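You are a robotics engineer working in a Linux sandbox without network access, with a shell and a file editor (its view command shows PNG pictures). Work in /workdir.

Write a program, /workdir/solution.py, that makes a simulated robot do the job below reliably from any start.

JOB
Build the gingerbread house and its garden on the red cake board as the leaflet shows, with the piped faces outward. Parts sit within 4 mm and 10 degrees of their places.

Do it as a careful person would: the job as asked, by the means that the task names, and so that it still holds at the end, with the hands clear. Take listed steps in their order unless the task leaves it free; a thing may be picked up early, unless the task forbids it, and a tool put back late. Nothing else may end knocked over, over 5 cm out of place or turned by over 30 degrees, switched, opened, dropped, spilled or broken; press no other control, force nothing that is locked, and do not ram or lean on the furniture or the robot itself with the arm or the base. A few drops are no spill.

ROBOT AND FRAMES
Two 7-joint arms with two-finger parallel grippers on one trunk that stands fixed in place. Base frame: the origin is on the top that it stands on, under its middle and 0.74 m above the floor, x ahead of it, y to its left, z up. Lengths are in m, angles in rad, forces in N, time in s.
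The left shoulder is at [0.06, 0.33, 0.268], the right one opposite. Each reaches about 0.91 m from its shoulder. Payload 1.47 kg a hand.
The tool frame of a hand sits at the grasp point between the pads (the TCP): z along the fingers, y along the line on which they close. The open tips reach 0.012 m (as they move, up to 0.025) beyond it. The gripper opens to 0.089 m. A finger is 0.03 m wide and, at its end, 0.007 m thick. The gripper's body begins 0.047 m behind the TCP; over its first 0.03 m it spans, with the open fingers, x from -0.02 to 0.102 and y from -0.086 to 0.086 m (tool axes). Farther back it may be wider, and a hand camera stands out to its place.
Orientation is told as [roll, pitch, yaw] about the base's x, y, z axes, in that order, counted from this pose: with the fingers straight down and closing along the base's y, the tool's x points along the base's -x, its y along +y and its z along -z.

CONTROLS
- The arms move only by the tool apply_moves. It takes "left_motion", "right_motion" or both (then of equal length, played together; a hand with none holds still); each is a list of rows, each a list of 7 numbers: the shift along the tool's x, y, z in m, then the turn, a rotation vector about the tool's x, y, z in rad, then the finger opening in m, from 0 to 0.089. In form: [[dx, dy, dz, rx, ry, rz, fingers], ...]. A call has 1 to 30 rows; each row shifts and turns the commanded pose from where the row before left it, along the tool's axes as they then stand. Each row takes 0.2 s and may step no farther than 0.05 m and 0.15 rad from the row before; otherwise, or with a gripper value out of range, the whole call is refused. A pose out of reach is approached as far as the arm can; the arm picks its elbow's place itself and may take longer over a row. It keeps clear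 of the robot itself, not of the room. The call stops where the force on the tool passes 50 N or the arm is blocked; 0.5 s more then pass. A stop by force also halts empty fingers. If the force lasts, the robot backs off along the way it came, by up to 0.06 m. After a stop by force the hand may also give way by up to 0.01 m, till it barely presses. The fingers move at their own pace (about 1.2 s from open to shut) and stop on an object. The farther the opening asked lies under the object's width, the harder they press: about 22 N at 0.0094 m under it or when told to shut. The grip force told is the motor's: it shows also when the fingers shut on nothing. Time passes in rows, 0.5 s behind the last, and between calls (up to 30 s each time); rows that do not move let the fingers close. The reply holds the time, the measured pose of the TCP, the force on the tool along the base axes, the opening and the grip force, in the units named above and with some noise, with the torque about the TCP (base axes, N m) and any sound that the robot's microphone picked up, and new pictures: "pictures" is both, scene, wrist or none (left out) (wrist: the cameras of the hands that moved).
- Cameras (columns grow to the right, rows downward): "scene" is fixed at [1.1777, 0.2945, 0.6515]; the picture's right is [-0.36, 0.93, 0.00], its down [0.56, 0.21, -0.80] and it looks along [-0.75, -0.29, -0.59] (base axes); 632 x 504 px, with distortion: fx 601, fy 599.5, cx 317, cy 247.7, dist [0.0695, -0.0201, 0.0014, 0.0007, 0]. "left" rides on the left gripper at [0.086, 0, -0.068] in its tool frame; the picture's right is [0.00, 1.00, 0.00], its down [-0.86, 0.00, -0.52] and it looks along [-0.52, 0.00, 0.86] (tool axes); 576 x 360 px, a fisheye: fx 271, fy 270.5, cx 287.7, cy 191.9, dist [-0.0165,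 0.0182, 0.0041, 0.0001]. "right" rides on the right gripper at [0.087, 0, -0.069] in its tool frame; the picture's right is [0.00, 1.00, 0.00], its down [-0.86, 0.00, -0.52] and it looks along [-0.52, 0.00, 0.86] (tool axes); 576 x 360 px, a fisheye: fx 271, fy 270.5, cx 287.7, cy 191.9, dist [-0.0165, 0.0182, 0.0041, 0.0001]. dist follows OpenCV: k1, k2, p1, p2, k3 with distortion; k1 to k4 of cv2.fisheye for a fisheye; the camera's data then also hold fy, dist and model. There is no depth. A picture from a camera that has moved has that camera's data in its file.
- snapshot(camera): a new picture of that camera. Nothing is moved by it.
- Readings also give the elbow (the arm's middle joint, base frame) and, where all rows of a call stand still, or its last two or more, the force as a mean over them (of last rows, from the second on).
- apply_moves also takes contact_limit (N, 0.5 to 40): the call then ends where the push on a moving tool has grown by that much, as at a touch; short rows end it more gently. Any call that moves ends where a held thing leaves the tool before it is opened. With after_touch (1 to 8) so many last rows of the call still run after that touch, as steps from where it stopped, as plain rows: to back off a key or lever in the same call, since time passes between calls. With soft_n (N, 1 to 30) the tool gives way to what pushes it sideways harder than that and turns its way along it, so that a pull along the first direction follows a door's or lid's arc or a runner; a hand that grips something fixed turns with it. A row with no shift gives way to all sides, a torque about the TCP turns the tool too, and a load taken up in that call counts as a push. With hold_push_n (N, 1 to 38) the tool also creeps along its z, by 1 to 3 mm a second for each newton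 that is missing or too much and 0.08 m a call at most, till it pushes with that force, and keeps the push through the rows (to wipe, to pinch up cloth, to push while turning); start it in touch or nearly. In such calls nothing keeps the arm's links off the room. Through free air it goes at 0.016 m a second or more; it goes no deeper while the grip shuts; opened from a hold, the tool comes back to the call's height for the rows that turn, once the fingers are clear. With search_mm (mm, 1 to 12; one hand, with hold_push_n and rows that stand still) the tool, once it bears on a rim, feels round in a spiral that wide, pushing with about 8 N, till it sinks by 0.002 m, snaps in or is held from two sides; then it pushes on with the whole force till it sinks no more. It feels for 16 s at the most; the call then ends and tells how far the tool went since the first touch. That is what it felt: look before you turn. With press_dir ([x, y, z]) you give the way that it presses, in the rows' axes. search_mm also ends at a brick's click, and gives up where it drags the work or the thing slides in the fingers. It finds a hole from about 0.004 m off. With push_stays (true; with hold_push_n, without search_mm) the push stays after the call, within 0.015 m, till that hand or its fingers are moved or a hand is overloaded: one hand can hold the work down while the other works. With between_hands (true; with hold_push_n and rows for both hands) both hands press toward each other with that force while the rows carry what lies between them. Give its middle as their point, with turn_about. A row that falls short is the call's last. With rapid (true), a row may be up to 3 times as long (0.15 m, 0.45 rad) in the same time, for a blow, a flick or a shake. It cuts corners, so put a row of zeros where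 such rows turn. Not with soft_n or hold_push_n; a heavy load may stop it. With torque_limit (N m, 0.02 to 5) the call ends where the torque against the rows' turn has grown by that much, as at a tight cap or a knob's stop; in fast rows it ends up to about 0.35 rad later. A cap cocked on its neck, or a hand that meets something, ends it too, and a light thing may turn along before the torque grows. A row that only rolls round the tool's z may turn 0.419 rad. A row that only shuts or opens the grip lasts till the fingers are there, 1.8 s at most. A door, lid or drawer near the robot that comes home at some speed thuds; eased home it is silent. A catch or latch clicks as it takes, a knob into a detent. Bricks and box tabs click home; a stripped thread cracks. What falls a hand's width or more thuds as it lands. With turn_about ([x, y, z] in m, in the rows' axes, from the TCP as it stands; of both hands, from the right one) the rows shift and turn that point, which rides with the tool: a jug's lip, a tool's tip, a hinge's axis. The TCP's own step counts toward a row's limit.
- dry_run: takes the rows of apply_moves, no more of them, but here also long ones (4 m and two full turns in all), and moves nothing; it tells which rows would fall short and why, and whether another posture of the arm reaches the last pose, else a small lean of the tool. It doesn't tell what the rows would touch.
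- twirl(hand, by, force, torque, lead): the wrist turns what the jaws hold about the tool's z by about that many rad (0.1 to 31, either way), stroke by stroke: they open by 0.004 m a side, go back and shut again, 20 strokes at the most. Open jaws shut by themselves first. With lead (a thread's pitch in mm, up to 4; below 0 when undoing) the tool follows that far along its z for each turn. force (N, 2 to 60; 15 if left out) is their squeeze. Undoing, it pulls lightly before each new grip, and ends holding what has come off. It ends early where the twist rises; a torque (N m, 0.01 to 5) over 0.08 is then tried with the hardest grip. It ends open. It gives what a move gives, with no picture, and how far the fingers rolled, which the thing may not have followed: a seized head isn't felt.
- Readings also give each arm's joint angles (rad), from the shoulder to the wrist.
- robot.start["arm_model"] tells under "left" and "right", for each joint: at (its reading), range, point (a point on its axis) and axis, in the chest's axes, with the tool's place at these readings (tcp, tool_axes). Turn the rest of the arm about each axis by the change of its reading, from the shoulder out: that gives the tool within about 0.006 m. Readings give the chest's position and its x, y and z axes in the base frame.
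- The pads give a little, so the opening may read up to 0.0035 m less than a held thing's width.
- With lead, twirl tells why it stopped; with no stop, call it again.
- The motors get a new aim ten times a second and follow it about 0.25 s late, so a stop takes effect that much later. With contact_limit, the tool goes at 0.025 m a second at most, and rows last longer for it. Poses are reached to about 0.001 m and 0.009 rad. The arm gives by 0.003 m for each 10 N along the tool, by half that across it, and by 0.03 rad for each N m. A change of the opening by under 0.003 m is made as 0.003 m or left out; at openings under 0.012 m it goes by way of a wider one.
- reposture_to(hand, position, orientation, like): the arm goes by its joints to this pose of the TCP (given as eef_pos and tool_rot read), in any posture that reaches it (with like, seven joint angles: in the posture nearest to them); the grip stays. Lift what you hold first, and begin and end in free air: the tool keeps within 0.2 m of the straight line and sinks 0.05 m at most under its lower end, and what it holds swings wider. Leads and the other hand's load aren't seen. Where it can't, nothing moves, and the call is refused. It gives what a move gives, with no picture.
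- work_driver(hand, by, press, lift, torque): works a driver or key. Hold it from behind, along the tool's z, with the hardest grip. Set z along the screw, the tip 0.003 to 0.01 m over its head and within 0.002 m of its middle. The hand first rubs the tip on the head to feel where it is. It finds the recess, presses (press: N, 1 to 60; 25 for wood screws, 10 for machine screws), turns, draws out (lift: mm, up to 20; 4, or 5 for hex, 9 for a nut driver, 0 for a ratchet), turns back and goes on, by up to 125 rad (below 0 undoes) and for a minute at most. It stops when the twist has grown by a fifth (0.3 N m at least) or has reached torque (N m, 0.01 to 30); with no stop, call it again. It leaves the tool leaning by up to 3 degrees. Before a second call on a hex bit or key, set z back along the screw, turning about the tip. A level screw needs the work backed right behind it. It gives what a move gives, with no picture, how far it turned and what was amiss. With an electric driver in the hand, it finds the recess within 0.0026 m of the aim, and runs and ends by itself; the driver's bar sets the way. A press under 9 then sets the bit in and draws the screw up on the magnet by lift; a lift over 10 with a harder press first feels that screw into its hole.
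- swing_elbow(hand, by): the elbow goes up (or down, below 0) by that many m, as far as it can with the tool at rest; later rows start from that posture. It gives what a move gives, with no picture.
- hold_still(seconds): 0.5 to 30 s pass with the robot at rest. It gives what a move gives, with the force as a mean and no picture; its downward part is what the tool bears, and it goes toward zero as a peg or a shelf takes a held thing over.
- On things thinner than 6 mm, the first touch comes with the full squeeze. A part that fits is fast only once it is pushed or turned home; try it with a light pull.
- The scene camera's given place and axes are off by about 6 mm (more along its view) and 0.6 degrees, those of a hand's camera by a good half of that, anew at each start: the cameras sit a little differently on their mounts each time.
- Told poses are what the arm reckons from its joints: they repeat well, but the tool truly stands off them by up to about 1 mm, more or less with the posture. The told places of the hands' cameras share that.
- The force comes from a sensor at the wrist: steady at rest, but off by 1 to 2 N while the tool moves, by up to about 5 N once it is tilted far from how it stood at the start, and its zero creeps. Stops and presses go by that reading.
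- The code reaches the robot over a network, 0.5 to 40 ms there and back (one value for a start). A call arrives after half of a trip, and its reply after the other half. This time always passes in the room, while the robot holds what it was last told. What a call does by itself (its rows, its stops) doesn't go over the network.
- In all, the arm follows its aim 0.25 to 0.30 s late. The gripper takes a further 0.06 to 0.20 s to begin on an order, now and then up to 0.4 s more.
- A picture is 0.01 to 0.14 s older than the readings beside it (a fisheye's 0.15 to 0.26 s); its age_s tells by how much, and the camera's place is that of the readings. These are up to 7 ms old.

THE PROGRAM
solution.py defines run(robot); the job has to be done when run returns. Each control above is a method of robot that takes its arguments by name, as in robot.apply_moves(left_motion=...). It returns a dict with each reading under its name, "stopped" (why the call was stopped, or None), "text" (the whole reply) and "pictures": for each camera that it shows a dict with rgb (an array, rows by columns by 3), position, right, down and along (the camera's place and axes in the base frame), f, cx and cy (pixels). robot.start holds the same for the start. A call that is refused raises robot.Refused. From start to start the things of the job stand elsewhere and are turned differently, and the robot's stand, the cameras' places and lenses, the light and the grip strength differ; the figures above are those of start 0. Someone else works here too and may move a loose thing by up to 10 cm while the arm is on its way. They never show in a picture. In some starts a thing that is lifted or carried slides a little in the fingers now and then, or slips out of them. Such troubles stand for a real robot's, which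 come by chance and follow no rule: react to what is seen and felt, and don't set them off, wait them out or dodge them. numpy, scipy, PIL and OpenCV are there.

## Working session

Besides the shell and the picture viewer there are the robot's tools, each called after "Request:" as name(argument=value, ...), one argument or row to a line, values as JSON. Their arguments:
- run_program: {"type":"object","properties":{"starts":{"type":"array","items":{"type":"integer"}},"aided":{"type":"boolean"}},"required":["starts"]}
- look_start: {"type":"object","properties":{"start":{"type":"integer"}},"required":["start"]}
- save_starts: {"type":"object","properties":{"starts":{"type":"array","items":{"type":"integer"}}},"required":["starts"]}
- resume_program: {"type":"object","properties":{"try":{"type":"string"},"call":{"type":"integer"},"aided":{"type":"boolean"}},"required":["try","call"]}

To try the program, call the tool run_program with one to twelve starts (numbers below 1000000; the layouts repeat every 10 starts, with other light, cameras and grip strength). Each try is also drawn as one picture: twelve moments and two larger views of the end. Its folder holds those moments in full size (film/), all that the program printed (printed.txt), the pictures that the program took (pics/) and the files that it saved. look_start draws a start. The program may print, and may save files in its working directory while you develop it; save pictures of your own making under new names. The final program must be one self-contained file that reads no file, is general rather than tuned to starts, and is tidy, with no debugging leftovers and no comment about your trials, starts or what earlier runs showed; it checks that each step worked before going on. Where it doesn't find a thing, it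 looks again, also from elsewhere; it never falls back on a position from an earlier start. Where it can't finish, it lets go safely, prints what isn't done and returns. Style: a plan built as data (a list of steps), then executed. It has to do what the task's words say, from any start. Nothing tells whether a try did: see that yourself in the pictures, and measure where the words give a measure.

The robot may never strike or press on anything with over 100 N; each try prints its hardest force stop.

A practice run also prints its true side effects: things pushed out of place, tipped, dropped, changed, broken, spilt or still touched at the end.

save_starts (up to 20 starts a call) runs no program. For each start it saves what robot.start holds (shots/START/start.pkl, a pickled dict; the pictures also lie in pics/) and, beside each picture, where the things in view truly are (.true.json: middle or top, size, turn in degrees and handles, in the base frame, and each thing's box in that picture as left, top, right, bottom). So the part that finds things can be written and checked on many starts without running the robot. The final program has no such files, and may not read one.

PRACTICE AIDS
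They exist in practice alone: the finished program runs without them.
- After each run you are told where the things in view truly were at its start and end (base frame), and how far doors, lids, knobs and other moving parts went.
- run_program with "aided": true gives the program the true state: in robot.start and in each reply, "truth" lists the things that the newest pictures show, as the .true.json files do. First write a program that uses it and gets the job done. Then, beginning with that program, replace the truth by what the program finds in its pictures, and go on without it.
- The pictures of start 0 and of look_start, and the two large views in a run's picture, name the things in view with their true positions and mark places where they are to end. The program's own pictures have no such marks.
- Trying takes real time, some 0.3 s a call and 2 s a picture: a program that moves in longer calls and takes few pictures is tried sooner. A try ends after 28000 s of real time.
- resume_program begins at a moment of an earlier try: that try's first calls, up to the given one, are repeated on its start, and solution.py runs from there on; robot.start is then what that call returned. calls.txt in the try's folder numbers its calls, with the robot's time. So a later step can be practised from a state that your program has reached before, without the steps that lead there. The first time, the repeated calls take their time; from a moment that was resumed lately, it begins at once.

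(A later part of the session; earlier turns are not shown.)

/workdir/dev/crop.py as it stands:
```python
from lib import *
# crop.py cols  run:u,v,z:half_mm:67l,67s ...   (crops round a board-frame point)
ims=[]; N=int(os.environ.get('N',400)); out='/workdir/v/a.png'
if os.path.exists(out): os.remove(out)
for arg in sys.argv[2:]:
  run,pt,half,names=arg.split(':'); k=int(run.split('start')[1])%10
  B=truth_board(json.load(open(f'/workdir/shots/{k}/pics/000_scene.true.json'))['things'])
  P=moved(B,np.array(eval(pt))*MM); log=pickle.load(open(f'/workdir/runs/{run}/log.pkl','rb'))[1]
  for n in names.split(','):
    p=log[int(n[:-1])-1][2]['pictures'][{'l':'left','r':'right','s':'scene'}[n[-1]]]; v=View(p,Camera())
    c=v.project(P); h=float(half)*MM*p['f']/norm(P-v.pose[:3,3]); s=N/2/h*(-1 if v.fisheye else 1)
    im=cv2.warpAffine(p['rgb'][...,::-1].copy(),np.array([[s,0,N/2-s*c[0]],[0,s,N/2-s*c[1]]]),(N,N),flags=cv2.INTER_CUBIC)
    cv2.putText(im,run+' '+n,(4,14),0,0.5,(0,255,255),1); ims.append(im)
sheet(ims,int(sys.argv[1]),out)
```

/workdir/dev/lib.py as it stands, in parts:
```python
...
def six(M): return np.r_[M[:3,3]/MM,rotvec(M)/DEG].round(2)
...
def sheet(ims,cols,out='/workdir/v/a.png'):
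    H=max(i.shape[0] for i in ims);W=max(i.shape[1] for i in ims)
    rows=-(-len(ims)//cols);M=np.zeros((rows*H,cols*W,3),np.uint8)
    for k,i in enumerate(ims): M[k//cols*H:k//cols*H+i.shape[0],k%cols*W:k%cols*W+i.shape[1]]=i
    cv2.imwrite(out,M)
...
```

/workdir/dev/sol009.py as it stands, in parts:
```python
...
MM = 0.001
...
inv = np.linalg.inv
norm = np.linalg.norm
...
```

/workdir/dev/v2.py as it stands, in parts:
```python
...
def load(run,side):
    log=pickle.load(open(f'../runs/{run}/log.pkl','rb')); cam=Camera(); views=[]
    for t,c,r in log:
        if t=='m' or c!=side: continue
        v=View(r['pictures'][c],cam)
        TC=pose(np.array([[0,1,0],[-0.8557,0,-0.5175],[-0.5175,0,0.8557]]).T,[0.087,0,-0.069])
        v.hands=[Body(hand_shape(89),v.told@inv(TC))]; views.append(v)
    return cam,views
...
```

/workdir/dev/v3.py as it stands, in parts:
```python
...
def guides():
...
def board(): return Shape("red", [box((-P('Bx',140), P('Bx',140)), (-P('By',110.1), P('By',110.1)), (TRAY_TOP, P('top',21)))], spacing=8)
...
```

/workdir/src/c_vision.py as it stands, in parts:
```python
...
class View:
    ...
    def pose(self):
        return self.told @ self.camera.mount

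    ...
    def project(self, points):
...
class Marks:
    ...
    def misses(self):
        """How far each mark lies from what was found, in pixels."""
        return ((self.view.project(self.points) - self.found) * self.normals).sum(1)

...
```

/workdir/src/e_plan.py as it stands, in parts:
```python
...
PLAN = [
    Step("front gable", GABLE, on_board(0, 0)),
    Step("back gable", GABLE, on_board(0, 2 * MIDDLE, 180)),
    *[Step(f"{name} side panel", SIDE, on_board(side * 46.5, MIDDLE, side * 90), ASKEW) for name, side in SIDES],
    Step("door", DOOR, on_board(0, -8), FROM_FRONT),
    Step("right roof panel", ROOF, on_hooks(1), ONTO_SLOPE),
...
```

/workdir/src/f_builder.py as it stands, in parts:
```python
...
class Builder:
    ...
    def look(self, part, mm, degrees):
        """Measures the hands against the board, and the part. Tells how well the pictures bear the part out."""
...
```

```bash
cd /workdir && for k in 5 2; do W=170 ./lg 011_start$k "TEST wafer" "TEST right side" | head -22; done; W=170 ./lg 011_start2 "TEST front right" "TEST wafer"; grep -h -A8 "STEP wafer" runs/010_start5/log.txt | sed 's/ q \[[^]]*\]//; s/  */ /g; s/apply //' | cut -c1-150
```

```text
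[ 98 186.3] TEST wafer roll on the ridge
[ 99 186.3] move right [ 0. 0. 30.5 180. 0. 0. ] [0. 0. 0. 0. 0. 0.]
[100 190.8] r 19 [ 0.9 -164.5 67.5] F [ 0.1 0.1 -0.3] w 34.0 0.0 
[101 191.5] fit 0.3 s [-0.6 -0.1 -0.7] [0.8 0.2 0.1] [ 0.1 0.2 -0. ] [-0. 0.1 -0.1 0. 0. -0. ] | white:0.90/621,0.96/514,0.87/721 wafer:0.00/0,0.74/62,0.89/45
[101 191.5] agree 0.8037383177570093
[102 193.7] r 7 c3 [ -1.2 -164.2 40.3] F [ 0.1 0. -0.1] w 34.0 0.0 
[103 195.2] r 3 [ -0.8 -164.3 40.4] F [ 0. 0. -0.2] w 17.3 0.4 
[104 196.8] r 3 [ -0.8 -164.3 40.4] F [-0.1 -0.1 -0.3] w 26.0 0.0 
[105 198.6] r 3 [ -0.8 -164.2 40.3] F [ 0.1 0. -0.2] w 18.0 0.1 stopped in row 3 (right hand): the held thing left the tool; the commanded pose is now the measured one 
[106 199.9] r 3 [ -0.8 -164.2 40.3] F [ 0.1 -0.1 -0.3] w 26.0 0.0 
[107 201.4] r 3 [ -0.8 -164.2 40.3] F [ 0.1 0.1 -0.1] w 15.1 0.5 
[108 202.9] r 3 [ -0.9 -164.1 40.2] F [ 0.2 0.1 -0.1] w 26.0 0.1 
[109 204.8] r 3 [ -0.9 -164.1 40. ] F [0.1 0.2 0. ] w 24.0 0.4 stopped in row 3 (right hand): the held thing left the tool; the commanded pose is now the measured one 
[110 206.3] r 3 [ -1. -164.1 40. ] F [ 0.1 -0.1 -0.2] w 26.0 0.0 
[111 207.8] r 3 [ -1. -164.1 39.9] F [ 0. 0. -0.2] w 13.2 1.6 
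[112 209.4] r 3 [ -1. -164.1 39.9] F [ 0.2 -0.1 -0.2] w 26.4 0.0 
[113 211.1] r 3 [ -1.3 -164.4 39.5] F [ 0. -0.1 -0.2] w 12.4 3.2 
[114 212.6] r 3 [ -1.3 -164.4 39.5] F [ 0.1 0.1 -0.3] w 26.0 0.0 
[115 214.1] r 3 [ -1.3 -164.3 39.4] F [-0.1 0.1 -0.2] w 12.4 3.1 
[116 215.6] r 3 [ -1.3 -164.3 39.4] F [-0.1 -0.4 -0.4] w 26.0 0.1 
[117 217.2] r 3 [ -1.3 -164.3 39.3] F [ 0.1 -0.1 -0.3] w 12.4 2.7 
[118 218.7] r 3 [ -1.2 -164. 40.1] F [ 0.2 -0.3 -0.3] w 26.0 0.0 
[ 93 177.1] TEST wafer roll on the ridge
[ 94 177.1] move right [ 0. 0. 30.5 180. 0. 0. ] [0. 0. 0. 0. 0. 0.]
[ 95 181.4] r 19 [ 1.1 -165.8 67. ] F [-0.2 -0.3 0.1] w 33.9 0.0 
[ 96 182.2] fit 0.2 s [-0.2 -0.4 -0. ] [-0.4 0.4 0.2] [ 0.1 0.2 -0. ] [ 0. 0.3 -0.1 0.1 -0. -0.2] | white:0.92/616,0.92/531,0.95/590 wafer:0.00/0,0.58/62,0.88/32
[ 96 182.2] agree 0.6808510638297872
[ 97 184.3] r 7 c3 [ -0.5 -165.2 40.5] F [-0.1 0. 0.2] w 33.9 0.0 
[ 98 185.9] r 3 [ -0.6 -165.3 40.5] F [-0.1 -0.4 -0.1] w 17.2 0.3 
[ 99 187.4] r 3 [ -0.6 -165.3 40.5] F [-0.2 -0.1 0.2] w 26.1 0.0 
[100 189.4] r 3 [ -0.6 -165.1 40.4] F [0. 0. 0.] w 21.5 1.1 stopped in row 3 (right hand): the held thing left the tool; the commanded pose is now the measured one 
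[101 190.9] r 3 [ -0.5 -165.1 40.4] F [-0.3 0.2 -0.1] w 26.5 0.0 
[102 192.6] r 3 [ -0.6 -165. 40.4] F [-0.1 -0.2 0. ] w 16.0 3.1 stopped in row 3 (right hand): the held thing left the tool; the commanded pose is now the measured one 
[103 193.9] r 3 [ -0.6 -165. 40.3] F [-0.1 -0.5 0.3] w 25.7 0.0 
[104 195.4] r 3 [ -0.6 -165. 40.2] F [-0.1 -0.2 0.4] w 14.8 2.4 
[105 196.9] r 3 [ -0.6 -165. 40.2] F [-0. -0.4 0.2] w 25.7 0.0 
[106 198.5] r 3 [ -0.6 -165. 40.2] F [-0.2 -0.5 0.2] w 14.4 3.7 
[107 199.8] r 3 [ -0.6 -165. 40.1] F [-0. -0.3 0. ] w 26.1 0.1 
[108 201.3] r 3 [ -0.6 -165. 40.1] F [-0.3 -0.4 0.1] w 14.0 4.7 
[109 202.8] r 3 [ -0.7 -164.9 40. ] F [-0.2 -0.2 0. ] w 25.7 0.0 
[110 204.8] r 3 [ -0.7 -164.9 40. ] F [-0.2 -0.3 0.1] w 13.7 7.2 
[111 206.2] r 3 [ -0.7 -164.9 40. ] F [-0. -0.1 0.1] w 26.1 0.0 
[112 208.2] r 3 [ -0.6 -165.1 39.8] F [-0.1 -0.2 0.3] w 13.7 7.4 
[113 209.7] r 3 [ -0.7 -164.8 40.5] F [-0. -0. -0.1] w 26.1 0.0 
[ 69 139.1] TEST front right drop
[ 70 139.1] move left [ 0. 6.5 35.4 119.3 -119.3 15.7] [0. 0. 0. 0. 0. 0.]
[ 71 142.4] l 13 [ 249.7 -140.9 94.3] F [-0.5 -0.5 -0.1] w 35.9 0.0 
[ 72 144.0] l 5 c3 [ 249. -141.4 70.4] F [-0.1 -0.1 0.1] w 35.9 0.1 
[ 73 144.7] fit 0.3 s [ 0.9 1.6 -1.1] [-0.6 0.1 -0.1] [ 0.2 0.1 -0. ] [0. 0. 0. 0. 0. 0.] | white:0.92/320,0.91/492,0.94/870 yello:0.00/28,0.00/0,0.00/28
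[ 73 144.7] agree 0.0
[ 74 146.9] l 7 c3 [ 248. -149.5 47.9] F [ 0.1 -0.3 0.1] w 35.9 0.1 
[ 75 148.4] l 3 [ 248.2 -149.4 46.8] F [ 0.1 -0.3 -0.1] w 18.7 0.0 
[ 76 149.8] l 3 [ 248.2 -149.4 46.8] F [ 0.1 -0.4 -0.1] w 28.1 0.2 
[ 77 151.3] l 3 [ 248.2 -149.4 46.7] F [ 0.2 -0.4 -0. ] w 17.9 0.0 
[ 78 152.6] l 3 [ 248.2 -149.4 46.7] F [ 0.2 -0.5 -0. ] w 28.1 0.0 
[ 79 154.1] l 3 [ 248.3 -149.4 47.6] F [-0.1 -0.4 0. ] w 16.8 0.0 
[ 80 155.6] l 3 [ 248.3 -149.4 47.5] F [-0.1 -0.2 -0.1] w 28.1 0.0 
[ 81 157.2] l 3 [ 248.3 -149.4 47.5] F [-0.1 -0.4 -0.1] w 16.0 0.1 
[ 82 158.7] l 3 [ 248.3 -149.4 47.4] F [-0.1 -0.4 0.1] w 28.1 0.1 
[ 83 160.2] l 3 [ 248.3 -149.4 47.4] F [-0.2 -0.4 0.1] w 14.8 0.0 
[ 84 161.7] l 3 [ 248.3 -149.4 47.3] F [-0.2 -0.3 -0.1] w 28.1 0.0 
[ 85 163.2] l 3 [ 248.3 -149.4 47.3] F [-0.1 -0.2 -0.1] w 14.0 0.0 
[ 86 164.8] l 3 [ 248.4 -149.4 47.2] F [-0. -0.3 0. ] w 28.1 0.0 
[ 87 166.3] l 3 [ 248.4 -149.4 47.2] F [-0.1 -0.4 -0.1] w 14.0 0.1 
[ 88 167.6] l 3 [ 248.4 -149.4 47.1] F [-0.1 -0.2 -0.1] w 28.1 0.2 
[ 89 169.1] l 3 [ 248.4 -149.4 47.1] F [-0.1 -0.2 0. ] w 12.9 0.1 
[ 90 170.6] l 3 [ 248.2 -149.6 47. ] F [-0.1 -0.1 0.1] w 28.1 0.0 
[ 91 172.0] l 3 [ 248.2 -149.6 47. ] F [-0.1 -0.4 0. ] w 32.0 0.0 
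[ 92 173.5] l 5 [ 248.5 -142. 71.7] F [ 0.1 -0.2 -0.2] w 32.0 0.1 
[ 93 177.1] l 15 [288.3 49.5 171.2] F [-0. -0.3 0.1] w 69.8 0.1 
[ 93 177.1] TEST wafer roll on the ridge
[139 307.1] STEP wafer roll on the ridge
[140 307.1] move right [ 0. 0. 30.5 180. 0. 0. ] [0. 0. 0. 0. 0. 0.]
[141 312.5] r 19 [ -0.2 -164.9 66.8] F [ 0.1 0.2 -0.1] w 34.3 0.1 
[142 313.2] fit 0.2 s [-1.2 -0. -0.5] [ 0.9 0.2 -0.1] [0.1 0.3 0.1] [-0.1 0.1 -0. 0. 0. 0. ] | white:0.85/428,0.94/418,0.94/505 wafer:0.00/0,0.73/62,0
[143 315.4] r 7 c3 [ -0.9 -164.4 40.8] F [ 0.3 0.2 -0.2] w 34.3 0.1 
[144 317.1] r 3 [ -0.9 -164.5 40.8] F [ 0.4 0. -0.2] w 15.6 2.6 
[145 318.2] r 3 [ -0.5 -164.6 54.7] F [-0. 0.3 -0.3] w 15.6 2.5 
[146 322.7] r 18 [ -1. 43.1 174.9] F [-0.1 0.6 -0.6] w 15.6 2.9 
[147 323.9] r 3 c3 [ -0.3 42.2 159.7] F [-0.1 0.1 -0.5] w 15.6 3.1 
```

```bash
cd /workdir/dev && grep -n "fit\|TEST" ../runs/011_start2/log.txt | cut -c1-50 | head -12; N=330 python crop.py 4 011_start2:230,-130,20:130:28s,52s,73s,73l || python - <<'E'
import pickle
s,log=pickle.load(open('/workdir/runs/011_start2/log.pkl','rb'))
print([i+1 for i,(c,a,r) in enumerate(log) if a.get('pictures')=='both'])
E
```

```text
1:[  0    0.0]    fit 0.5 s [ 3.7 -8.7  0.  -0.  -
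22:[ 29   71.6]    fit 5.4 s [ 5.5  9.9 -0.   0.  
24:[ 29   71.6] TEST right forked tree
27:[ 32   79.2]    fit 0.3 s [ 0.2  0.2 -0.2] [-0.
33:[ 36   87.6] TEST right pointed tree
37:[ 40   90.5]    fit 0.2 s [0.4 0.6 0.2] [-0.6  
45:[ 46  100.5] TEST right fence
49:[ 50  109.4]    fit 0.2 s [ 1.   0.4 -0.3] [-0.
70:[ 69  139.1] TEST front right drop
74:[ 73  144.7]    fit 0.3 s [ 0.9  1.6 -1.1] [-0.
96:[ 93  177.1] TEST wafer roll on the ridge
99:[ 96  182.2]    fit 0.2 s [-0.2 -0.4 -0. ] [-0.
[29, 32, 40, 50, 73, 96, 119, 142, 165, 188]Traceback (most recent call last):
  File "/workdir/dev/crop.py", line 10, in <module>
    p=log[int(n[:-1])-1][2]['pictures'][{'l':'left','r':'right','s':'scene'}[n[-1]]]; v=View(p,Camera())
      ~~~~~~~~~~~~~~~~~~~~~~~~~~~~~~~~~^^^^^^^^^^^^^^^^^^^^^^^^^^^^^^^^^^^^^^^^^^^^^
KeyError: 'scene'
```

```bash
cd /workdir/dev && N=330 python crop.py 4 011_start2:230,-130,20:130:29s,50s,73s,73l
```

```text
(no output)
```

View /workdir/v/a.png

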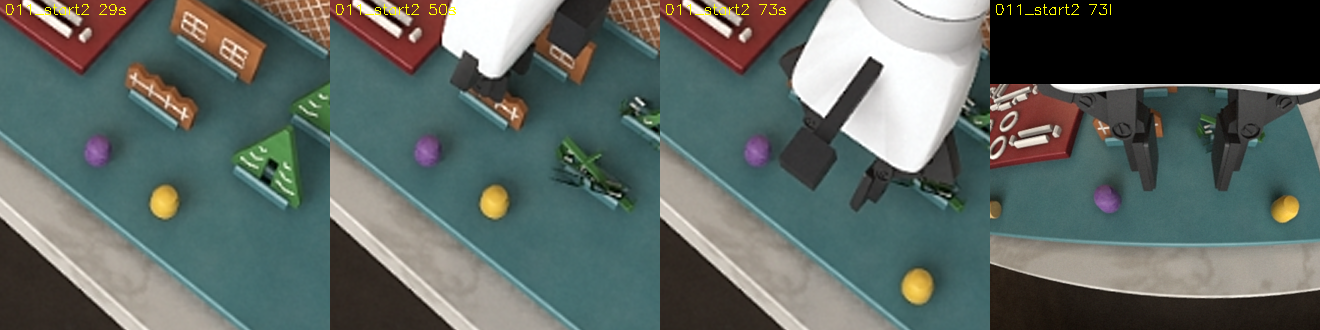

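```bash
cd /workdir/dev && cat >> lib.py <<'E'
class Replay:
    class Refused(Exception): pass
    def __init__(s,start,reply): s.start=start; s.reply=reply
    def apply_moves(s,**k): return s.reply
_logs={}
def load(run):
    if run not in _logs: _logs[run]=pickle.load(open(f'/workdir/runs/{run}/log.pkl','rb'))
    return _logs[run]
def restore(run,n):
    """A builder in the state of photograph call n."""
    start,log=load(run); c,a,r=log[n-1]; st=a['state']
    b=Builder(Replay({**start,**r},r))
    b.board.pose=b.guides.pose=st['board']; b.tray.pose=b.racks.pose=st['tray']
    for x in b.room: x.pose=st['tray']
    for p,q in zip(b.parts,st['poses']): p.pose=q
    for cam,m,g in zip([x.camera for x in b.arms]+[b.scene_camera],st['mounts'],st['gains']): cam.mount=m; cam.gains=g
    for arm,k in zip(b.arms,st['loads']):
        if k is not None: arm.load=b.parts[k]; arm.hold=inv(arm.tool)@arm.load.pose
    b.placed={s:b.parts[st['placed'][s.name]] for s in PLAN if s.name in st['placed']}
    return b
def around(view,found,point,half=80,N=400):
    c=view.project(point); h=half*MM*view.focal[0]/norm(point-view.pose[:3,3]); s=N/2/h*(-1 if view.fisheye else 1)
    A=np.array([[s,0,N/2-s*c[0]],[0,s,N/2-s*c[1]]])
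    im=cv2.warpAffine(np.clip(view.raw*view.camera.gains,0,255).astype(np.uint8)[...,::-1].copy(),A,(N,N),flags=cv2.INTER_CUBIC)
    for m in found:
        if m.view is not view: continue
        for p,q,st,e in zip(view.project(m.points),m.found,m.strength,m.misses()):
            a,b=(tuple((A@[*x,1]).round().astype(int).tolist()) for x in (p,q))
            col=(0,255,0) if st>.2 and abs(e)<1.3 else (255,0,255) if st>.2 else (255,120,0)
            cv2.circle(im,a,1,col,-1)
            if st>.2: cv2.line(im,a,b,col)
    return im
E
cat > e6.py <<'E'
from lib import *
import lib
ims=[]
for n in (37,46):
    b=restore('010_start3',n); part=b.arms[1].load
    F=[]; f0=lib.fit
    def spy(v,*a):
        r=f0(v,*a); F[:]=[v,r]; return r
    lib.fit=spy; b.look(part,(2,.5,2),(.5,3,.5)); lib.fit=f0
    print(six(inv(b.board.pose)@part.pose), six(b.arms[1].hold))
    ims+=[around(v,[m for m in F[1] if m.body is part],part.centre,85,440) for v in F[0]]
sheet(ims,3)
E
python e6.py
```

```text
[-0.88  0.17 37.01  0.36  0.71 -0.43] [ -1.4   -0.23  90.87 179.89   0.36   0.88]
[-0.53  0.03 36.77 -0.1  -0.02 -0.1 ] [ -1.48   0.3   91.09 179.82   0.64   0.8 ]
```

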